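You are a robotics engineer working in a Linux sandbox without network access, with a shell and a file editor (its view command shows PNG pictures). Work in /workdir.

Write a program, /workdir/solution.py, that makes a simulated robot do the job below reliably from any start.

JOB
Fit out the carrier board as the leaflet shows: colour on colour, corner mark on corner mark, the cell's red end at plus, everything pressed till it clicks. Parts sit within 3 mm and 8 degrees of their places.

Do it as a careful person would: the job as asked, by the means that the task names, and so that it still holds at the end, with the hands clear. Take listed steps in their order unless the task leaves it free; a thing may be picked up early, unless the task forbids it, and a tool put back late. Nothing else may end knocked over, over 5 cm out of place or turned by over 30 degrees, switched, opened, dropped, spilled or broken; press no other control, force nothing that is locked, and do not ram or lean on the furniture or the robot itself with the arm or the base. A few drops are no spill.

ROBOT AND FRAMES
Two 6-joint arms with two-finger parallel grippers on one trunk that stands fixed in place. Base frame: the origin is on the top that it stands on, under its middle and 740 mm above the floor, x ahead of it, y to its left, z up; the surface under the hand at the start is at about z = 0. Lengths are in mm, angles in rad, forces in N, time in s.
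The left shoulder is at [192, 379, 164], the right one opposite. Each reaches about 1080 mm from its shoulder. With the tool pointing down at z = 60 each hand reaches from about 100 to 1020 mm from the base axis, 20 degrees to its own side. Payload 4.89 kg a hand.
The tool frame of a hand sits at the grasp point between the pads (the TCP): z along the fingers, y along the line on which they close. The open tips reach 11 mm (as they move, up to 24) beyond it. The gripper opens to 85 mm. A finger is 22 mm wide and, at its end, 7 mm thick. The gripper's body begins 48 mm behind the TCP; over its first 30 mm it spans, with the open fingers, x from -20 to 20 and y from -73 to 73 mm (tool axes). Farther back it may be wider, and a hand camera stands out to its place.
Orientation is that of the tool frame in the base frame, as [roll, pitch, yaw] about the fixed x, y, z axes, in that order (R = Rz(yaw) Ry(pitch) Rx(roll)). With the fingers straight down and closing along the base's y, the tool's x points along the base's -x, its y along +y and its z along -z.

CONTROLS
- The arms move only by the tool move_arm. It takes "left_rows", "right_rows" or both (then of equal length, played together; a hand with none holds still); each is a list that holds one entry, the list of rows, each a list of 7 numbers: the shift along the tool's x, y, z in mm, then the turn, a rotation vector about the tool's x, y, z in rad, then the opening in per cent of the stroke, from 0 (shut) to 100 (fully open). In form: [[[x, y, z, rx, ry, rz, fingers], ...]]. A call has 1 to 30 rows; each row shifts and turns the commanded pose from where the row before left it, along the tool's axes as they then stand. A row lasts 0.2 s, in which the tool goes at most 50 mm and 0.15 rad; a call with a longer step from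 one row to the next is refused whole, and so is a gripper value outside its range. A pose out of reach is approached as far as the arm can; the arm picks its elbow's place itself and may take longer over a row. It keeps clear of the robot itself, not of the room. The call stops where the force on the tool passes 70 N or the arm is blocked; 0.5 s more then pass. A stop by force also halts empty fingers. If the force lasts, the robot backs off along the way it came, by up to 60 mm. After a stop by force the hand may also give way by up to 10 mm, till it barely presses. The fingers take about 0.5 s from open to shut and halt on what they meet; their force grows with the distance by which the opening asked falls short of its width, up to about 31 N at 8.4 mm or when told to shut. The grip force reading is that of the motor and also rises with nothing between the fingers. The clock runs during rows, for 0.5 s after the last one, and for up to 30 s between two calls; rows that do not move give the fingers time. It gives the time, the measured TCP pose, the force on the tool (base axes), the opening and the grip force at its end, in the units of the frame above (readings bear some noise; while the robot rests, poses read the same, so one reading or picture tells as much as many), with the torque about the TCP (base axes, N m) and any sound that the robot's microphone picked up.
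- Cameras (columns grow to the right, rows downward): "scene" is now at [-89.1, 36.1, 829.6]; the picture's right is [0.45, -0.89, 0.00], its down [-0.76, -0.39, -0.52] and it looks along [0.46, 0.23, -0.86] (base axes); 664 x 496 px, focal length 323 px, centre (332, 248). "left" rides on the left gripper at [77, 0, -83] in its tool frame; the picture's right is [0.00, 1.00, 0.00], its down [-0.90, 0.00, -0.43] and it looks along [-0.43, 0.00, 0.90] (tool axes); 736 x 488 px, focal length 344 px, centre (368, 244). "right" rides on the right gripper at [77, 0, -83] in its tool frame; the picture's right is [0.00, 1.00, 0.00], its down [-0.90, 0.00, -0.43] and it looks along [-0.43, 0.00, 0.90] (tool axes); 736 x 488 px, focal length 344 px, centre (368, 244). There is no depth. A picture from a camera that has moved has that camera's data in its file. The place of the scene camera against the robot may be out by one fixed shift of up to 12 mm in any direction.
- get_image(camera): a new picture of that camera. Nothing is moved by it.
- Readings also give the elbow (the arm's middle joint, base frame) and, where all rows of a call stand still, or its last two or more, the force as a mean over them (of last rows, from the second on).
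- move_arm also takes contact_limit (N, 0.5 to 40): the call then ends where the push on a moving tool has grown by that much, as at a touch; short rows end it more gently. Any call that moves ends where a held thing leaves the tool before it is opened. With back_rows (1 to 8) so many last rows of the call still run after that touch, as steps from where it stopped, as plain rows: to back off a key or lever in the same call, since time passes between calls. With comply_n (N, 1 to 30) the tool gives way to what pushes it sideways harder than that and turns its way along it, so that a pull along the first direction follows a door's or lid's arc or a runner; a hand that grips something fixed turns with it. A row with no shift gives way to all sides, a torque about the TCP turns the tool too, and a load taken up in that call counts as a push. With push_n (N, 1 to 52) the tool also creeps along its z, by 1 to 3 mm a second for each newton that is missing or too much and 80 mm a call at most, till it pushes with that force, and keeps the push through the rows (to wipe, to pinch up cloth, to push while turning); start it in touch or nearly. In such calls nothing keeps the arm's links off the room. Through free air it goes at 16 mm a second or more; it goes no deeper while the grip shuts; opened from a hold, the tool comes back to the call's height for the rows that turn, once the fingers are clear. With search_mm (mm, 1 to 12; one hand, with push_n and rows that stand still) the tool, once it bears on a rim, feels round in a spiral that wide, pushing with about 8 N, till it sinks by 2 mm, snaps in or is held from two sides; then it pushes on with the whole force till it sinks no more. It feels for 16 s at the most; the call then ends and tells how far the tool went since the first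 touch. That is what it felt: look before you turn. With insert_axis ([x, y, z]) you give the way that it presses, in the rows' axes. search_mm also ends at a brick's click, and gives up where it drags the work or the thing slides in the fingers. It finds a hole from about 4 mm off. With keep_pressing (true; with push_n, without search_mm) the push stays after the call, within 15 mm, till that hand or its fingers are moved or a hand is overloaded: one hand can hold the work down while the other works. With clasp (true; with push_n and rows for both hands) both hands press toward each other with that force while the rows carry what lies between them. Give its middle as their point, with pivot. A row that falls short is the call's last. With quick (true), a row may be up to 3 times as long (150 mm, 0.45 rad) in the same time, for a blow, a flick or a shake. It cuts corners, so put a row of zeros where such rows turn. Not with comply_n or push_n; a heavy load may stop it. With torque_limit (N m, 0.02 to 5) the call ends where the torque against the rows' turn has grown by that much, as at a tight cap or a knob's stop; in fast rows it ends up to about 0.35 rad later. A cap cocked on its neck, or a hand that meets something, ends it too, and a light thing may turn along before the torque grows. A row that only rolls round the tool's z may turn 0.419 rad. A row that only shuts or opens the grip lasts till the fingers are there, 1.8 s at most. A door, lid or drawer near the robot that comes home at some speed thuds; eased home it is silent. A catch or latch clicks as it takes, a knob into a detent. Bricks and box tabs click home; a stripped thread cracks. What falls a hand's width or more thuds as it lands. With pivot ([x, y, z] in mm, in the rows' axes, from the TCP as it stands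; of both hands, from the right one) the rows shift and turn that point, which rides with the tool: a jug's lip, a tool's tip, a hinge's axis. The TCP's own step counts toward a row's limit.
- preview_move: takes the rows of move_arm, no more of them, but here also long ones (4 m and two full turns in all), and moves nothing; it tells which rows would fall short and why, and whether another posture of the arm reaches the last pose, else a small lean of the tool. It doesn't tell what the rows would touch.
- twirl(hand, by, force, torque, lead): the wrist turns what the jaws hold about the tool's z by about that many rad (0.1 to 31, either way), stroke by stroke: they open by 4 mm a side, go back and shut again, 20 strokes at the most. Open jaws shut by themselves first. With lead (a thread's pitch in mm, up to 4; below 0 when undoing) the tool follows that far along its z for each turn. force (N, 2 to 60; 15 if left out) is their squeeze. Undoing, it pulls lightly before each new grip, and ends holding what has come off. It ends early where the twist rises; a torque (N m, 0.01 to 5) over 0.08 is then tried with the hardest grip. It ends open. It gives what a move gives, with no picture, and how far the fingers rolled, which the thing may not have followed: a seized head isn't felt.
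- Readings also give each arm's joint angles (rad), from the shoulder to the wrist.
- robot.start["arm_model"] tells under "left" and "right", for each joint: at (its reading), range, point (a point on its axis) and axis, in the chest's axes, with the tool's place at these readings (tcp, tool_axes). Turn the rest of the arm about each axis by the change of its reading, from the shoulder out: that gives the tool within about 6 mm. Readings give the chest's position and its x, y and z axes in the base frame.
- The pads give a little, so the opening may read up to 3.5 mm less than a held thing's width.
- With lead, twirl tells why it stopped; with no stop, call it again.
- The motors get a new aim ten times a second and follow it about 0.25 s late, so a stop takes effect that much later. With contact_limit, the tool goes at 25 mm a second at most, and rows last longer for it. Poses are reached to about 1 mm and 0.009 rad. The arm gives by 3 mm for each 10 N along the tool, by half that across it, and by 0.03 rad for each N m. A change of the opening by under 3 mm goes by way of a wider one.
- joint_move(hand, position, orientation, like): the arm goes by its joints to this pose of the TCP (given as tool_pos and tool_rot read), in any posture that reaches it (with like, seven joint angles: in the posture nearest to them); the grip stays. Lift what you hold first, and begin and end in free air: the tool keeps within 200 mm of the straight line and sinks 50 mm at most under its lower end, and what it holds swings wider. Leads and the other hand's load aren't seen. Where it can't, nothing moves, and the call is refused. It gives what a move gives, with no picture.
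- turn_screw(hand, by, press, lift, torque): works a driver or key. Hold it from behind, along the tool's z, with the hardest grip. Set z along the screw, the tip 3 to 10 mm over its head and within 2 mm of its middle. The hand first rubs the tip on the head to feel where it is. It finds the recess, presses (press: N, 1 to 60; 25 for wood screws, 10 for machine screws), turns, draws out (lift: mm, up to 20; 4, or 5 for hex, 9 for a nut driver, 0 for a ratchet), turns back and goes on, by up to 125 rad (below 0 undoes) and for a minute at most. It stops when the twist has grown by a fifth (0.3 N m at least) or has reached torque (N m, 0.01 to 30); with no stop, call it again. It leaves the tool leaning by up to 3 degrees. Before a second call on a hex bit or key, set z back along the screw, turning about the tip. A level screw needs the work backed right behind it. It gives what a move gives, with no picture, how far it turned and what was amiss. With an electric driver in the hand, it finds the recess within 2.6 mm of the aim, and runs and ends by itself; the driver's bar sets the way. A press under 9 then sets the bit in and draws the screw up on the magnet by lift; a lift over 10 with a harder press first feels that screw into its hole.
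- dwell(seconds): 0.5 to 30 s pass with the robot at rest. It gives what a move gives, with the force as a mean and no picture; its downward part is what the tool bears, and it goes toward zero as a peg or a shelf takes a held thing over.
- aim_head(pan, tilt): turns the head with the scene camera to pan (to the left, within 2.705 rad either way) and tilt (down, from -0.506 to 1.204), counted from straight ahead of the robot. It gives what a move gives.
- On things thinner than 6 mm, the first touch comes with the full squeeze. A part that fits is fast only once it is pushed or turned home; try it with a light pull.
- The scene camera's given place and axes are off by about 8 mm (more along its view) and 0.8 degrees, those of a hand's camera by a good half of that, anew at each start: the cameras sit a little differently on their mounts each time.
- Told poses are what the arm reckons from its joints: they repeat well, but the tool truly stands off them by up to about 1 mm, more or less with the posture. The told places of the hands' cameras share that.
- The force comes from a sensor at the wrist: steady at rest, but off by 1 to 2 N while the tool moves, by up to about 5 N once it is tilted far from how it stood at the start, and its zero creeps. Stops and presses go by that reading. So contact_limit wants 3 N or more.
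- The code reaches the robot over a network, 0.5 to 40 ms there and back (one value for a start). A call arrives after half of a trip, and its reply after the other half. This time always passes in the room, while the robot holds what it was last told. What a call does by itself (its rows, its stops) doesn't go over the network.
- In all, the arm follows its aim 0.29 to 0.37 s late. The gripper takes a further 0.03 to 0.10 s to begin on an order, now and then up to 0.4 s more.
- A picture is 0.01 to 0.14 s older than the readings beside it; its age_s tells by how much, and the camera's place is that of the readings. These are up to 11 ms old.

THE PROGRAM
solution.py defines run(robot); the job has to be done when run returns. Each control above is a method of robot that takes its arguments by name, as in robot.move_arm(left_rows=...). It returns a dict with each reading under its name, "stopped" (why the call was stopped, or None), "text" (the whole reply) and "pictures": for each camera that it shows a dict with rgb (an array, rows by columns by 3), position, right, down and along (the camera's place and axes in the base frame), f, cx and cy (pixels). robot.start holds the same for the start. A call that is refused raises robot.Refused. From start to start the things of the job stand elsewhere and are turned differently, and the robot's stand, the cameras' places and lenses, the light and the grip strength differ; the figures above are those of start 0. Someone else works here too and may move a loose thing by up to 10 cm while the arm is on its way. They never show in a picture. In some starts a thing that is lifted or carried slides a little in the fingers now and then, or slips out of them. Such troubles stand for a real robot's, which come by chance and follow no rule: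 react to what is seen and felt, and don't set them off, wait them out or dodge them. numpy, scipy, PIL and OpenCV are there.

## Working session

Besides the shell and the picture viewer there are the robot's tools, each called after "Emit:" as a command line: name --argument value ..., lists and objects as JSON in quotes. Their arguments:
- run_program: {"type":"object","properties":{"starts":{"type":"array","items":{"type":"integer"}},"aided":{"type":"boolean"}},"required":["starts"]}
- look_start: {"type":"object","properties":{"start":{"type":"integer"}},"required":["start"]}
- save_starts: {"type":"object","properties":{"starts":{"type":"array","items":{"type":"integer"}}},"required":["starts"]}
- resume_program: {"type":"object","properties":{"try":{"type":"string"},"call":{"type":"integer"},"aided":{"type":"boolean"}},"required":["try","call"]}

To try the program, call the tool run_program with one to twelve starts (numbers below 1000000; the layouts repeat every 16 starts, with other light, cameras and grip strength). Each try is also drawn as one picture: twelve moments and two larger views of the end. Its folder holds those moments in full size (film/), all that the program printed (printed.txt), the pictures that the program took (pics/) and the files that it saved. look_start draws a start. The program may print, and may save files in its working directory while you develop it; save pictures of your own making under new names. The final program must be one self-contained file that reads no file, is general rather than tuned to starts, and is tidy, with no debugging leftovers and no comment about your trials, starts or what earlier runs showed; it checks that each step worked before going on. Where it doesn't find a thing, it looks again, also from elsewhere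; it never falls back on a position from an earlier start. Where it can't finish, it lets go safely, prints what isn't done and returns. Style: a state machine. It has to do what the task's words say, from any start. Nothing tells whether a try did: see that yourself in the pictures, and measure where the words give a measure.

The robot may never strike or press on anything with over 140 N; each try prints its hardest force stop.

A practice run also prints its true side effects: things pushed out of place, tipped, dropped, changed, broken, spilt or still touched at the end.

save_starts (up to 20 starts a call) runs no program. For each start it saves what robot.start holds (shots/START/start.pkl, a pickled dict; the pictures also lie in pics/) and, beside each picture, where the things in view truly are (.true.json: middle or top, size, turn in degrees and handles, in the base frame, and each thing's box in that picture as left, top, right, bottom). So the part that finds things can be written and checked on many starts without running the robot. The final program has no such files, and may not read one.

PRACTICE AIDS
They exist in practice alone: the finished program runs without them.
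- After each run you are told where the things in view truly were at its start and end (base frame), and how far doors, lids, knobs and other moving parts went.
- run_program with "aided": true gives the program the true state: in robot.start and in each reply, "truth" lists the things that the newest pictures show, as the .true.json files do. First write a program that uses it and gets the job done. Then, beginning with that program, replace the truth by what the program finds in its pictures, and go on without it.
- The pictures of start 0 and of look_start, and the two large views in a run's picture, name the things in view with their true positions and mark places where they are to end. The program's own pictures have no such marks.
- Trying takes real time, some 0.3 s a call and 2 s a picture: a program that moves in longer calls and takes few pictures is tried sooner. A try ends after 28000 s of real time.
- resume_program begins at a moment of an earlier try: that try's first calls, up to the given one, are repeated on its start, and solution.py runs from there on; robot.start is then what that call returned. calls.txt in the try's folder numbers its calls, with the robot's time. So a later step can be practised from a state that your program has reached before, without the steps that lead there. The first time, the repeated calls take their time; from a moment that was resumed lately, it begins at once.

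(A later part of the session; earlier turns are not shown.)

```bash
cd /workdir; cat src/40_arms.py
```

```text
# ---------------------------------------------------------------------------------------------
# The arms
# ---------------------------------------------------------------------------------------------

SHOULDER_HEIGHT, UPPER_ARM, FOREARM, WRIST_LINK, TOOL_LENGTH = 164.0, 425.0, 392.2, 100.0, 242.0
UPPER_ARM_SIDE, FOREARM_SIDE, TOOL_SIDE = 138.0, 7.0, 134.0     # inward from the plane through the base's axis
STROKE = 85.0
ROLL_LIMIT = 2.98
CAMERA_IN_TOOL = Pose(turn(Y * -0.445) @ np.column_stack([Y, -X, Z]), (77, 0, -83))
CLUTTER_TOP = 43.0      # nothing on the board or in the trays stands higher

# The robot is modelled as balls (x, y, z, radius); these are the head's mast.
MAST = np.array([[0, 0, 0, 64], [0, 0, 50, 62], [0, 0, 120, 55], [12, 0, 190, 55]]
                + [[35 - 0.26 * z, 0, z, 36] for z in range(240, 860, 40)], float)
DOWN = np.diag([1.0, -1.0, -1.0])


class Trouble(Exception):
    """A step did not go as planned."""


def ball_gap(a, b):
    """The least gap between two sets of balls, each (..., count, 4)."""
    a, b = a[..., :, None, :], b[..., None, :, :]
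    return (norm(a[..., :3] - b[..., :3]) - a[..., 3] - b[..., 3]).min((-1, -2))


def behind_balls(eye, points, balls):
    """Which points the balls hide from the eye."""
    sight, centres = points - eye, balls[:, :3] - eye
    along = np.clip(unit(sight) @ centres.T, 0, norm(sight)[..., None])
    nearest = dot(centres, centres) - 2 * along * (unit(sight) @ centres.T) + along ** 2
    return (nearest < balls[:, 3] ** 2).any(-1)


class Posture:
    """How an arm stands, elbow up, for a batch of TCP places and directions of the fingers."""

    def __init__(self, arm, places, directions):
        self.arm, self.places, self.directions = arm, places, directions
        self.wrist = places - TOOL_LENGTH * directions
        east, north, _ = (self.wrist - arm.shoulder).T
        radius = np.maximum(np.hypot(east, north), TOOL_SIDE + 1)
        self.heading = wrap(np.arctan2(north, east) + arm.sign * np.arcsin(TOOL_SIDE / radius))
        ahead = np.column_stack([np.cos(self.heading), np.sin(self.heading), 0 * radius])
        self.inward = arm.sign * np.cross(ahead, Z)
        self.link = unit(arm.sign * np.cross(self.inward, directions))
        self.knuckle = self.wrist - WRIST_LINK * self.link - TOOL_SIDE * self.inward
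        out, up = dot(self.knuckle - arm.shoulder, ahead), self.knuckle[:, 2] - SHOULDER_HEIGHT
        self.stretch = np.hypot(out, up)
        cosine = (UPPER_ARM ** 2 + self.stretch ** 2 - FOREARM ** 2) / (2 * UPPER_ARM * self.stretch)
        rake = np.arctan2(out, up) - np.arccos(np.clip(cosine, -1, 1))
        self.elbow = arm.shoulder + UPPER_ARM * (np.sin(rake)[:, None] * ahead + np.cos(rake)[:, None] * Z)
        self.valid = ((radius > 165) & (abs(self.heading) < 2.9) & (self.stretch > 128) & (self.stretch < 808)
                      & (rake > -1.5) & (abs(dot(self.inward, directions)) < 0.9))

    def rolls(self, rotations):
        """The last joint's angles for these orientations of the tool."""
        x = rotations[:, :, 0]
        return np.arctan2(dot(x, np.cross(self.link, self.directions)), -dot(x, self.link))

    def rotations(self, rolls):
        x = np.sin(rolls)[:, None] * np.cross(self.link, self.directions) - np.cos(rolls)[:, None] * self.link
        return np.stack([x, np.cross(self.directions, x), self.directions], -1)

    def links(self):
        """Balls round the shoulder and upper arm, and round the rest of the arm down to the wrist."""
        def chain(a, a_side, b, b_side, count, radius):
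            share = np.linspace(0, 1, count)[:, None]
            centres = (a + a_side * self.inward)[:, None] * (1 - share) + (b + b_side * self.inward)[:, None] * share
            return np.concatenate([centres, np.full((*centres.shape[:2], 1), radius)], -1)

        shoulder, elbow, knuckle, wrist = self.arm.shoulder, self.elbow, self.knuckle, self.wrist
        upper = [chain(shoulder, 0, shoulder, 150, 4, 72), chain(shoulder, UPPER_ARM_SIDE, elbow, UPPER_ARM_SIDE, 9, 56)]
        lower = [chain(elbow, 150, elbow, 0, 3, 72), chain(elbow, FOREARM_SIDE, knuckle, FOREARM_SIDE, 8, 50),
                 chain(knuckle, 0, knuckle, TOOL_SIDE, 3, 56), chain(wrist, 0, wrist + 90 * self.directions, 0, 3, 54)]
        return np.concatenate(upper, 1), np.concatenate(lower, 1)


class Arm:
    """One arm with its hand and camera."""

    def __init__(self, robot, side):
        self.robot, self.side, self.reading = robot, side, robot.start
        self.sign = 1 if side == 'left' else -1
        self.shoulder = np.append(robot.start['arm_model'][side]['point'][0][:2], SHOULDER_HEIGHT)
        self.pedestal = np.array([[*self.shoulder[:2], z, 82] for z in (0, 55, 110, 165)])
        self.lens = Lens()
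        self.opening = STROKE           # the opening asked for
        self.load = np.zeros((0, 3))    # corners of the held part, in the tool's frame
        self.aim = self.pose.p          # where the TCP has been told to be; it follows that in steps of 1 mm
        self.clicked = False

    @property
    def pose(self):
        angles = self.reading[self.side + '_tool_rot']
        return Pose(Rotation.from_euler('xyz', angles).as_matrix(), self.reading[self.side + '_tool_pos'])

    @property
    def force(self):
        return np.array(self.reading[self.side + '_force'])

    @property
    def width(self):
        return self.reading[self.side + '_grip_width']

    def posture(self, poses):
        return Posture(self, np.array([pose.p for pose in poses]), np.array([pose.R[:, 2] for pose in poses]))

    def rolls(self, poses):
        return self.posture(poses).rolls(np.array([pose.R for pose in poses]))

    def hand_balls(self, poses, opening=None):
        """Balls round the gripper's body, the camera, the fingers and the held part, for each pose."""
        opening = max(self.opening, self.width) if opening is None else opening
        tip, half = finger_reach(min(opening, STROKE)), opening / 2
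        balls = [(0, 0, -120, 46), (0, 0, -85, 44), (82, 0, -94, 34), (55, 0, -130, 25)]
        for side in (-1, 1):
            balls += [(0, side * 48, -62, 30), (0, side * (half + 20), tip - 60, 28),
                      (0, side * (half + 7), tip - 35, 16), (0, side * (half + 6), tip - 14, 15)]
        balls = np.array(balls + [(*corner, 0) for corner in self.load], float)
        return np.array([np.column_stack([pose(balls[:, :3]), balls[:, 3]]) for pose in poses])

    def balls(self, poses):
        return np.concatenate([*self.posture(poses).links(), self.hand_balls(poses)], 1)

    def line(self, start, end, pace):
        """Poses along a straight move, at most pace mm apart, that do not roll the wrist through its stop."""
        rolls, lean = self.rolls([start, end]), rotvec(swing(start.R[:, 2], end.R[:, 2]))
        swept = np.ptp(rolls) + norm(lean) + 1.5 * np.ptp(self.posture([start, end]).heading)
        count = int(max(norm(end.p - start.p) / pace, swept / 0.135)) + 1
        share = np.arange(1, count + 1)[:, None] / count
        posture = Posture(self, start.p + share * (end.p - start.p), turn(share * lean) @ start.R[:, 2])
        return list(map(Pose, posture.rotations(rolls[0] + share[:, 0] * (rolls[1] - rolls[0])), posture.places))

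    def rows(self, poses):
        """The rows of move_arm that lead from the present pose through the given ones."""
        rows, before = [], Pose(self.pose.R, self.aim)
        for pose in poses:
            spin = rotvec(before.R.T @ pose.R)
            count = int(norm(spin) / 0.149) + 1
            for k in range(count):
                shift = (pose.p - before.p) / count @ before.R @ turn(spin * k / count)
                rows.append([*map(float, shift), *map(float, spin / count), float(self.opening / STROKE * 100)])
            before = pose
        return rows

    def follow(self, poses, rest=0, **options):
        """Move through poses, then rest for some rows. Gives why the move was stopped, or None."""
        rows, stopped = self.rows(poses + poses[-1:] * rest), None
        while rows and not stopped:
            self.reading, rows = self.robot.move_arm(**{self.side + '_rows': [rows[:30]]}, **options), rows[30:]
            self.clicked |= 'snap' in self.reading['text']
            stopped = self.reading['stopped'] or ('out of reach' if 'out of reach' in self.reading['text'] else None)
        off = self.pose.p - poses[-1].p
        self.aim = poses[-1].p + off * (1 if stopped or norm(off) > 1.3 else 0.35)
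        return stopped

    def slide(self, goal, pace, **options):
        return self.follow(self.line(self.pose, goal, pace), **options)

    def grip(self, opening):
        self.opening = float(np.clip(opening, 0, STROKE))
        self.follow([Pose(self.pose.R, self.aim)], rest=2)

    def press(self, force):
        """Bear straight down with a force, giving way to the sides."""
        self.follow([self.pose], rest=5, push_n=float(force), insert_axis=list(map(float, -self.pose.R[2])), **EXTRA)


EXTRA = {}


class Workspace:
    """Both arms and what they have to keep clear of."""

    def __init__(self, robot):
        self.robot = robot
        self.arms = [Arm(robot, 'left'), Arm(robot, 'right')]
        self.furniture = None

    def furnish(self, leaflet):
        self.furniture = Solid([prism.placed(leaflet) for prism in (EASEL, *WALLS)])

    def other(self, arm):
        return self.arms[arm is self.arms[0]]

    def clearance(self, arm, poses, deck=CLUTTER_TOP, opening=None):
        """Room to spare at each pose, the other arm's moving links aside; below zero where it cannot be."""
        posture = arm.posture(poses)
        (upper, lower), hand = posture.links(), arm.hand_balls(poses, opening)
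        moving = np.concatenate([upper[:, 4:], lower, hand], 1)
        room = np.min([(self.furniture.distance(moving[..., :3]) - moving[..., 3]).min(1) - 4,
                       ball_gap(moving, np.vstack([MAST, self.other(arm).pedestal])) - 8,
                       ball_gap(hand, arm.pedestal) - 8, ball_gap(hand, upper) - 8,
                       ball_gap(lower[:, -3:], upper), ball_gap(hand, lower[:, :11])], 0)
        free = posture.valid & (abs(arm.rolls(poses)) < ROLL_LIMIT) & ((hand[..., 2] - hand[..., 3]).min(1) > deck)
        return np.where(free & ((lower[..., 2] - lower[..., 3]).min(1) > CLUTTER_TOP), room, -np.inf)

    def route(self, arm, goal, pace, obstacle=None):
        """A clear path to a pose: straight, or by the shortest detour that has room. None if there is none."""
        start = arm.pose
        hands = arm.hand_balls([start, goal])
        shortfall = np.maximum(0, CLUTTER_TOP + 2 - (hands[..., 2] - hands[..., 3]).min(1))
        first, last = start.shifted(Z * shortfall[0]), goal.shifted(Z * shortfall[1])

        def room(poses):
            spare = self.clearance(arm, poses)
            return spare if obstacle is None else np.minimum(spare, ball_gap(arm.balls(poses), obstacle) - 15)

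        at_ends = np.nan_to_num(room([first, last]), neginf=0)
        for corners in self.detours(arm, first, last):
            path = [pose for a, b in itertools.pairwise([first, *corners, last]) for pose in arm.line(a, b, pace)]
            leeway = np.minimum(*(spare - 4 + 0.08 * norm(np.array([pose.p for pose in path]) - end.p)
                                  for spare, end in zip(at_ends, (first, last))))
            if (room(path) >= np.minimum(leeway, 10)).all():
                return ((arm.line(start, first, pace) if shortfall[0] else []) + path
                        + (arm.line(last, goal, pace) if shortfall[1] else []))
        return None

    @staticmethod
    def detours(arm, first, last):
        """Lists of poses to go by, the shorter ways first. At a corner the wrist makes its whole turn."""
        yield []
        span = np.array([-400, -250, -130, -50, 0, 50, 130, 250, 400])
        spots = np.vstack([(grid(span, span, rise) + hub).reshape(-1, 3) for rise in (0, 40, 150, 320)
                           for hub in (first.p, (first.p + last.p) / 2, last.p)])
        length = norm(spots - first.p) + norm(spots - last.p) + (4 if len(arm.load) else 0.2) * spots[:, 2]
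        directions, rolls = np.array([first.R[:, 2], last.R[:, 2]]), arm.rolls([first, last])
        for spot in spots[np.argsort(length)]:
            posture = Posture(arm, np.array([spot, spot]), directions)
            if posture.valid.all():
                yield [Pose(rotation, spot) for rotation in posture.rotations(rolls)]

    def park(self, arm, keep_off):
        """Swing an arm outward, to where it is well clear of the given balls."""
        headings = arm.sign * np.arange(-1.6, 2.7, 0.2)
        places = np.array([arm.shoulder + (radius * np.cos(heading), radius * np.sin(heading), rise)
                           for heading in headings for radius in (340, 480) for rise in (60, 220)])
        posture = Posture(arm, places, np.tile(-Z, (len(places), 1)))
        poses = list(map(Pose, posture.rotations(np.full(len(places), np.clip(arm.rolls([arm.pose]), -2, 2))), places))
        gap = np.array([ball_gap(balls, keep_off) for balls in arm.balls(poses)])
        cost = abs(arm.sign * posture.heading - 1.2) - np.minimum(gap, 80) / 40 + places[:, 2] / 1000
        usable = (gap > 20) & (self.clearance(arm, poses) > 15)
        other = self.other(arm)
        for index in [index for index in np.argsort(cost) if usable[index]][:6]:
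            path = self.route(arm, poses[index], 45, other.balls([other.pose])[0])
            if path and not arm.follow(path):
                return
        raise Trouble(f'the {arm.side} arm cannot make way')

    def make_way(self, arm, poses, sight=None):
        """See that the other arm is clear of this one at all these poses, and of its line of sight."""
        swept = arm.balls(poses[::-2]).reshape(-1, 4)
        if sight is not None:
            beam = np.linspace(poses[-1](CAMERA_IN_TOOL.p), sight, 10)
            swept = np.vstack([swept, np.column_stack([beam, np.zeros(10)])])
        other = self.other(arm)
        if ball_gap(swept, other.balls([other.pose])[0]) < 18:
            self.park(other, swept)

    def travel(self, arm, goal, pace=45, sight=None):
        """Bring a hand to a pose through free air. Gives why it was stopped, or None."""
        path = self.route(arm, goal, pace)
        if path is None:
            raise Trouble(f'the {arm.side} arm finds no clear way')
        self.make_way(arm, path, sight)
        return arm.follow(path, rest=2)

    def viewpoints(self, arm, target, distance, spots):
        """Tool poses that show the target at one of these spots of the hand's picture, and a cost for each."""
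        outward = unit((target - arm.shoulder) * (1, 1, 0))
        in_tool = CAMERA_IN_TOOL(unit(np.column_stack([spots, np.ones(len(spots))])) * distance)
        rotations = [swing(-Z, unit(lean * outward - Z)) @ turn(Z * step * PI / 8) @ DOWN
                     for lean in (0, -0.35, 0.35, 0.8) for step in range(16)]
        poses = [Pose(rotation, target - rotation @ offset) for rotation in rotations for offset in in_tool]
        room = self.clearance(arm, poses)
        cost = 0.25 * abs(arm.rolls(poses) - arm.rolls([arm.pose])) + np.maximum(0, 30 - room) / 20
        fixed = np.vstack([MAST] + [each.pedestal for each in self.arms])
        options = []
        for pose, spare, price, links in zip(poses, room, cost, np.concatenate(arm.posture(poses).links(), 1)):
            beam = np.linspace(target + Z * 10, pose(CAMERA_IN_TOOL.p), 8)[1:]
            if (spare > 6 and ball_gap(np.column_stack([beam, np.zeros(7)]), np.vstack([fixed, links])) > 15
                    and self.furniture.distance(beam).min() > 5):
                options.append((price + 3 * norm(pose.R[:2, 2]) + norm(pose.p - arm.pose.p) / 1000, pose))
        return options

    def view(self, picture, lens, arm=None):
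        """A picture as a View that knows what the robot hides in it."""
        view = View(picture, lens)
        height, width = view.hidden.shape
        eye = view.camera.p
        ground = view.ground(grid(np.arange(1.5, width, 4), np.arange(1.5, height, 4))[..., :2], 0)
        balls = [MAST] + [each.pedestal for each in self.arms]
        balls += [np.concatenate(each.posture([each.pose]).links(), 1)[0] if each is arm else each.balls([each.pose])[0]
                  for each in self.arms]
        balls = np.vstack(balls) * (1, 1, 1, 0.92)
        hidden = behind_balls(eye, ground, balls[norm(balls[:, :3] - eye) > balls[:, 3] + (0 if arm else 150)])
        if arm:
            opening = round(arm.width)
            hidden |= hand_shape(opening, opening).cast(arm.pose.local(eye), arm.pose.local(ground))[1] != BACKGROUND
        view.hidden = cv2.resize(hidden.astype(np.uint8), (width, height), interpolation=cv2.INTER_NEAREST)
        return view

    def look(self, arm):
        return self.view(self.robot.get_image(camera=arm.side)['pictures'][arm.side], arm.lens, arm)

    def look_from(self, arm, options, target):
        """Take a picture from the cheapest of the viewpoints that the arm gets to."""
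        for _, pose in sorted(options, key=lambda option: option[0])[:30:6]:
            try:
                if not self.travel(arm, pose, sight=target):
                    return self.look(arm)
            except Trouble:
                continue
        raise Trouble(f'the {arm.side} camera finds no place to look from')
```

```bash
cd /workdir; cat src/50_table.py
```

```text
# ---------------------------------------------------------------------------------------------
# What is known about the table
# ---------------------------------------------------------------------------------------------

SURE = 0.4      # the agreement from which a sighting is believed


@dataclass(eq=False)
class Sighting:
    kind: Kind
    pose: Pose
    score: float

    @property
    def centre(self):
        return self.pose(self.kind.shape.centre)


def peaks(values, plane, least):
    """The points of a grid at which the values peak, the highest first."""
    tops = (values >= cv2.dilate(values, np.ones((13, 13), np.uint8))) & (values > least)
    return plane[tops][np.argsort(-values[tops])]


class Table:
    """Where the leaflet, the board, the trays and the loose parts were last seen."""

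    def __init__(self):
        self.leaflet = None
        self.board = None
        self.trays = []
        self.sightings = []
        self.fitted = []
        self.board_shape = board_shape(self.fitted)

    def mark_fitted(self, step):
        self.fitted.append(step)
        self.board_shape = board_shape(self.fitted)

    def wanted(self):
        return list(dict.fromkeys(step[0] for step in STEPS if step not in self.fitted))

    def over_board(self, points, margin=0):
        return (abs(self.board.local(points))[..., :2] < self.board_shape.high[:2] + margin).all(-1)

    def floor_at(self, point):
        if self.over_board(point):
            return BOARD_TOP
        in_tray = any((abs(tray.local(point))[:2] < TRAY.high[:2]).all() for tray in self.trays)
        return TRAY_FLOOR if in_tray else 0.0

    def on_floor(self, point):
        return np.array([point[0], point[1], self.floor_at(point)])

    def surroundings(self, point, radius=90, apart=None):
        """Everything solid near a point, as one Solid; without the sighting apart."""
        prisms = [EASEL.placed(self.leaflet)]
        if self.over_board(point, radius):
            prisms += self.board_shape.placed(self.board)
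        for tray in self.trays:
            prisms += TRAY.placed(tray)
        for sighting in self.sightings:
            if sighting is not apart and sighting.score > 0.8 * SURE:
                prisms += sighting.kind.shape.placed(sighting.pose)
        near = [prism for prism in prisms if (prism.normals @ point - prism.offsets).max() < radius]
        return Solid([box(0, 0, 5000, 5000, -50, 0, 'grey'), *near])

    def open_ground(self, view, points):
        """Which points a view shows that are neither under the board nor behind the leaflet or the wall."""
        eye = view.camera.p
        screens = Solid([prism.placed(self.leaflet) for prism in (EASEL, *WALLS)]
                        + [box(0, 0, 290, 186, 0, BOARD_TOP, 'resist').placed(self.board)])
        return view.shows(points) & (screens.cast(eye, points)[0] > norm(points - eye))

    def blots(self, view):
        """Spots on the board that do not show the paint that belongs there."""
        local = grid(np.arange(-138, 139, 2.0), np.arange(-86, 87, 2.0), 8)
        plane, eye = self.board(local), self.board.local(view.camera.p)
        paints = np.array([self.board_shape.cast(eye, row)[1] for row in local])
        colours, odd = view.sample(view.project(plane), 1.0), np.zeros(paints.shape)
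        for paint in np.unique(self.board_shape.paint):
            odd[paints == paint] = 1 - likeness(colours[paints == paint], paint)
        return peaks(cv2.GaussianBlur(odd * view.shows(plane), (0, 0), 2), plane, 0.4)[:12]

    def specks(self, view, around, radius):
        """Spots near a point that stand out from the plain ground about them."""
        span = np.arange(-radius, radius + 1, 2.0)
        plane = grid(around[0] + span, around[1] + span, 10)
        colours = view.sample(view.project(plane), 1.0)
        ground = cv2.medianBlur(np.clip(colours, 0, 255).astype(np.uint8), 41).astype(np.float32)
        sight = plane - view.camera.p
        usable = self.open_ground(view, plane) & (norm(sight[..., :2]) < -1.4 * sight[..., 2])
        odd = cv2.GaussianBlur(norm(colours - ground) / (norm(ground) + 30) * usable, (0, 0), 1.8)
        return peaks(odd * usable, plane, 0.07)[:45]

    def scan(self, view, around, radius, kinds=None, tumbled=False):
        """Note the loose parts that a view shows near a point."""
        span = np.linspace(-1, 1, 21)
        blots = [blot for blot in self.blots(view) if norm(blot - around) < radius] if tumbled else []
        for speck in [*self.specks(view, around, radius), *blots]:
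            for kind in kinds or self.wanted():
                shape = kind.shape
                colours = view.sample(view.project(speck + grid(span, span) * shape.radius))
                if likeness(colours, shape.paint[0]).mean() < (0.01 if tumbled else 0.08):
                    continue
                rotations = all_rotations(shape) if tumbled else upright_rotations(shape)
                hits = search(shape, [view], self.on_floor(speck), 0.6 * shape.radius + 7, rotations, 2)
                if hits[0][0] > 0.6:
                    score, pose = best_fit(shape, [view], [pose for _, pose in hits], RESTING, (3, 2))
                    self.note(Sighting(kind, pose, score))

    def is_loose(self, sighting):
        """Whether a sighting can be of a loose part: not sunk in the board, nor one that is fitted already."""
        centre = self.board.local(sighting.centre)
        twins = [norm(centre[:2] - (x, y)) for kind, x, y in self.fitted if kind is sighting.kind]
        return min(twins, default=np.inf) > 14 and not (centre[2] < 1 and self.over_board(sighting.centre, -3))

    def note(self, new):
        """Keep a sighting, unless a better one explains the same spot."""
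        def rivals(old):
            gap = norm((old.centre - new.centre)[:2])
            return gap < max(old.kind.shape.radius, new.kind.shape.radius) * 0.6

        if new.score > 0.5 * SURE and self.is_loose(new):
            same = [old for old in self.sightings if old.kind is new.kind and rivals(old)]
            if all(old.score < new.score for old in same):
                self.sightings = [old for old in self.sightings if old not in same] + [new]

    def forget(self, point, radius):
        self.sightings = [old for old in self.sightings if norm((old.centre - point)[:2]) > radius]


def identify(kind, views, around, reach):
    """Find how a part lies near a point, from two or more close views."""
    shape = kind.shape
    guesses = [pose for view in views[:2] for _, pose in search(shape, [view], around, reach, upright_rotations(shape), 3)]
    score, pose = best_fit(shape, views, guesses, FREE)
    if score < 1.3 * SURE:
        guesses = [pose for view in views[:2] for _, pose in search(shape, [view], around, reach, all_rotations(shape), 8)]
        score, pose = best_fit(shape, views, [pose, *guesses], FREE, (9, 6, 3, 2))
    if pose.tilt < 0.2:
        level = pose.turned(swing(pose.R[:, 2], Z), pose(shape.centre))
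        level_score, level = best_fit(shape, views, [level], UPRIGHT, (3, 2))
        if pose.tilt < 0.05 or level_score > 0.96 * score:
            score, pose = level_score, level
    return Sighting(kind, pose, score)


def landmarks(shape, board, view, half=22, reach=24):
    """Match a drawing of each part's place with a view. Gives those places on the board, and their pixels."""
    eye, span = board.local(view.camera.p), np.arange(-half - reach, half + reach + 1)
    places, pixels = [], []
    for _, x, y in STEPS:
        plane = grid(x + span, y + span)
        inner = plane[reach:-reach, reach:-reach]
        if view.shows(board(inner)).mean() > 0.7:
            drawn = cv2.GaussianBlur(PAINT_RGB[shape.cast(eye, inner)[1]], (0, 0), 0.8)
            seen = view.project(board(plane))
            _, score, _, (column, row) = cv2.minMaxLoc(cv2.matchTemplate(view.sample(seen), drawn, cv2.TM_CCOEFF_NORMED))
            if score > 0.5:
                places.append((x, y, 0))
                pixels.append(seen[row + half, column + half])
    return np.reshape(places, (-1, 3)), np.reshape(pixels, (-1, 2))


def locate_board(shape, board, view, freedom, use=None):
    """The board's pose as one view shows it, from a guess that may be 20 mm out."""
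    places, pixels = landmarks(shape, board, view)

    def moved(step):
        return board.turned(turn(step[3:]), board.p).shifted(step[:3])

    def misses(step):
        return np.append(view.project(moved(step)(places)) - pixels, freedom @ step)

    step = np.zeros(6)
    for loss in ('soft_l1', 'cauchy'):
        step = least_squares(misses, step, loss=loss, f_scale=2, x_scale='jac').x
    return refine(shape, moved(step), [view], freedom, (3, 2), use)


def calibrate(shape, views, board):
    """Learn a hand camera's mount and colour balance from views of the board. Gives the board's pose."""
    lens = views[0].lens
    corners = grid([-130, 130], [-80, 80]).reshape(-1, 3)

    def unpack(values):
        return Pose(turn(values[3:6]), values[:3]), Pose.flat(*values[6:8], BOARD_TOP, values[8])

    def misses(values):
        mount, place = unpack(values)
        return np.ravel([(view.told @ mount)(points) - place(corners) for view, points in zip(views, seen)])

    for _ in range(2):
        seen = [view.camera.local(locate_board(shape, board, view, slack(10, 0.02))(corners)) for view in views]
        start = np.concatenate([lens.mount.p, rotvec(lens.mount.R), board.p[:2], [board.yaw]])
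        lens.mount, board = unpack(least_squares(misses, start, loss='cauchy', x_scale='jac').x)
    marks = board([prism.top.mean(0) for prism in shape.prisms if len(prism.top) == 3])
    colours = np.vstack([view.sample(view.project(marks)[None], 0.3)[0][view.shows(marks)] for view in views])
    lens.balance = neutral_balance(colours / lens.balance)
    return board


# ---------------------------------------------------------------------------------------------
# Grasps
# ---------------------------------------------------------------------------------------------

@dataclass
class Grasp:
    hand: Pose      # the tool in the part's frame
    width: float
    lean: float     # of the tool from the part's upright, about the line on which the fingers close
    cost: float


@dataclass
class Plan:
    arm: Arm
    grasp: Grasp
    pick: Pose      # the part as it lies
    opening: float  # of the fingers on their way to it
    goal: Pose      # the part as it is let go: on the board in the board's frame, else in the robot's
    direct: bool    # whether it goes on the board, or is only set down to be taken anew
    cost: float


@functools.lru_cache(maxsize=None)
def grasps(kind):
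    """Ways to hold a part, the best first."""
    shape, found = kind.shape, []
    size = np.round(2 * shape.high)
    for quarter in (0,) if shape.axis is Z else (0, 2) if shape.axis is X else range(4):
        length, width = size[quarter % 2], size[1 - quarter % 2]
        offsets = [offset for offset in (0, 4, -4, 7.5, -7.5, 13, -13, 20, -20)
                   if abs(offset) <= (8 if shape.axis is Z else length / 2 + 3)]
        leans = np.radians([0, 12, -12, 22, -22, 40, -40, 65, -65, 90, -90, 115, -115])
        for lean, offset, depth in itertools.product(leans, offsets, kind.depths):
            rotation = turn(Z * quarter * PI / 2) @ DOWN @ turn(Y * lean)
            hand = Pose(rotation, Z * kind.hold - rotation @ (offset, 0, finger_reach(width) - depth))
            cost = 3 * abs(lean) + 0.2 * abs(offset) + 0.5 * (kind.depths[0] - depth)
            found.append(Grasp(hand, width, lean, cost))
    return sorted(found, key=lambda grasp: grasp.cost)


def alike(shape, pose):
    """The poses that a shape cannot be told apart in."""
    axis, centre = pose.R @ (Z if shape.axis is None else shape.axis), pose(shape.centre)
    level = np.cross(Z, axis)
    if shape.axis is not None and norm(level) > 0.02:
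        spin = np.arctan2(np.cross(pose.R[:, 1], level) @ axis, pose.R[:, 1] @ level)
        pose = pose.turned(turn(axis * spin), centre)
    return [pose.turned(turn(axis * spin), centre) for spin in shape.spins]


def finger_room(solid, tool, width, opening):
    """The least gap between the fingers and the things about, as they close."""
    points = hand_shape(width, opening).points
    return solid.distance(tool(points[points[:, 2] > finger_reach(width) - 46])).min()


def approach(tool):
    """The direction from which the fingers come: from above, along their pads."""
    return unit(Z - tool.R[:, 1] * tool.R[2, 1])


class Planner:
    """Chooses the arm and the grasp for a part, and where to let go of it."""

    def __init__(self, workspace, table):
        self.workspace, self.table = workspace, table

    def stances(self, arm, parts, grasp, solid, gaps, least):
        """For those poses of a part at which the arm can hold it so: (cost, wrist roll, pose, opening)."""
        parts = [part for part in parts if (part.R @ grasp.hand.R)[2, 2] < -0.33 and abs((part.R @ grasp.hand.R)[2, 1]) < 0.72]
        if not parts:
            return []
        tools = [part @ grasp.hand for part in parts]
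        room = np.minimum(*(self.workspace.clearance(arm, [tool.shifted(approach(tool) * rise) for tool in tools],
                                                     -9, grasp.width + 2 * gaps[0]) for rise in (0, 50)))
        found = []
        for part, tool, spare, roll in zip(parts, tools, room, arm.rolls(tools)):
            if spare > 0:
                fits = [(min(finger_room(solid, tool, grasp.width, grasp.width + 2 * gap), gap - 1), gap) for gap in gaps]
                fit, gap = max(fits)
                if fit > least:
                    cost = (1.5 * max(0, 2.5 - fit) + max(0, 25 - spare) / 12 + 2 * norm(tool.R[:2, 2])
                            + 2 * max(0, abs(roll) - 2.6))
                    found.append((cost, roll, part, grasp.width + 2 * gap))
        return found

    def picks(self, arm, sighting, grasp, solid, failures):
        found = self.stances(arm, alike(sighting.kind.shape, sighting.pose), grasp, solid, (4, 2.2), 0.3)
        for cost, roll, part, opening in found:
            tool = part @ grasp.hand
            tried = sum(norm(tool.p - old.p) < 12 and abs(tool.R[:, 1] @ old.R[:, 1]) > 0.85 for old in failures)
            yield cost + 2.5 * tried, roll, part, opening

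    def direct(self, sighting, step, near_arm, failures):
        """The best plan that takes a part from where it lies to its place on the board, or None."""
        kind, x, y = step
        board, best = self.table.board, None
        site = board @ Pose.flat(x, y, max(kind.seat, kind.entry - 3.5))
        here = self.table.surroundings(sighting.centre, apart=sighting)
        there = self.table.surroundings(site.p, apart=sighting)
        for grasp, arm in itertools.product(grasps(kind), self.workspace.arms):
            if grasp.cost > (best.cost if best else 5):
                break
            if abs(grasp.lean) > 0.5:
                continue
            picks = list(self.picks(arm, sighting, grasp, here, failures))
            seats = self.stances(arm, alike(kind.shape, site), grasp, there, (3.5,), 0) if picks else []
            for (pick_cost, pick_roll, part, opening), (seat_cost, seat_roll, seat, _) in itertools.product(picks, seats):
                cost = grasp.cost + pick_cost + 0.3 * seat_cost + 0.15 * abs(pick_roll - seat_roll) + (arm is not near_arm)
                if best is None or cost < best.cost:
                    best = Plan(arm, grasp, part, opening, Pose(board.R.T @ seat.R, (x, y, kind.seat)), True, cost)
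        return best

    def free_spot(self, arm, sighting):
        """A clear piece of ground near a part that this arm reaches, and if it can be, the other one too."""
        table = self.table
        spots = table.leaflet(grid(np.arange(-500, 501, 20), np.arange(-560, -150, 20)).reshape(-1, 3))
        robot = np.vstack([MAST[:1]] + [each.pedestal[:1] for each in self.workspace.arms])
        room = np.minimum(table.surroundings(spots.mean(0), 1000).distance(spots + Z * 60),
                          (norm(spots[:, None] - robot[:, :3]) - robot[:, 3]).min(1) - 60)
        standing = Solid([prism for prism in table.surroundings(spots.mean(0), 1000, sighting).prisms
                          if max(prism.top[:, 2].max(), prism.bottom[:, 2].max()) > TRAY_FLOOR + 1])
        room = np.minimum(room, standing.distance(spots + Z * 6))
        strain = [np.maximum(0, abs(norm((spots - each.shoulder)[:, :2]) - 560) - 230)
                  for each in (arm, self.workspace.other(arm))]
        cost = 40 * np.maximum(0, 55 - room) + 20 * strain[0] + 5 * strain[1] + norm(spots - sighting.centre)
        return table.on_floor(spots[cost.argmin()])

    def set_down(self, arm, kind, grasp, spot, solid):
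        """Stances in which to leave a held part at a spot, as nearly upright as the hand allows."""
        for tilt in np.linspace(0, grasp.lean, 7):
            rotation = turn(grasp.hand.R[:, 1] * -tilt)
            low = Z * (kind.shape.points @ rotation[2]).min() + rotation @ kind.shape.centre * (1, 1, 0)
            parts = [Pose.flat(*spot + Z * 0.5, step * PI / 6) @ Pose(rotation, -low) for step in range(12)]
            found = self.stances(arm, parts, grasp, solid, (3.5,), 0.3)
            if found:
                return [(cost + 12 * max(0, abs(tilt) - 0.2), roll, part) for cost, roll, part, _ in found]
        return []

    def roundabout(self, sighting, failures):
        """The best plan that only moves a part to free ground, and rights it as far as it can, or None."""
        kind, best = sighting.kind, None
        here = self.table.surroundings(sighting.centre, apart=sighting)
        for arm in self.workspace.arms:
            spot = self.free_spot(arm, sighting)
            there = self.table.surroundings(spot, apart=sighting)
            for grasp in grasps(kind):
                base = grasp.cost - 3 * abs(grasp.lean)
                if best and base > best.cost:
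                    continue
                picks = [pick for pick in self.picks(arm, sighting, grasp, here, failures) if not best or base + pick[0] < best.cost]
                rests = self.set_down(arm, kind, grasp, spot, there) if picks else []
                for (pick_cost, pick_roll, part, opening), (rest_cost, rest_roll, rest) in itertools.product(picks, rests):
                    cost = base + pick_cost + rest_cost + 0.15 * abs(pick_roll - rest_roll)
                    if best is None or cost < best.cost:
                        best = Plan(arm, grasp, part, opening, rest, False, cost)
        return best

    def thumb(self, step, near_arm):
        """An arm and a tool pose with the shut fingertips on top of a part that is home."""
        kind, x, y = step
        top = self.table.board @ Pose.flat(x, y, kind.seat + kind.shape.high[2])
        solid, options = self.table.surroundings(top.p), []
        for lean, arm in itertools.product(np.radians([0, 12, -12, 22, -22]), self.workspace.arms):
            rotation = DOWN @ turn(Y * lean)
            grasp = Grasp(Pose(rotation, -rotation @ (-11 * np.sign(lean), 0, finger_reach(0))), 0, lean, 0)
            tops = [top @ Pose.flat(0, 0, 0, quarter * PI / 4) for quarter in range(8)]
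            for cost, roll, part, _ in self.stances(arm, tops, grasp, solid, (3.5,), 0):
                cost += 0.5 * abs(roll - arm.rolls([arm.pose])[0]) + 2 * (arm is not near_arm) + 4 * abs(lean)
                options.append((cost, arm, part @ grasp.hand))
        if not options:
            raise Trouble(f'no hand can press on the {kind.name}')
        return min(options, key=lambda option: option[0])[1:]
```

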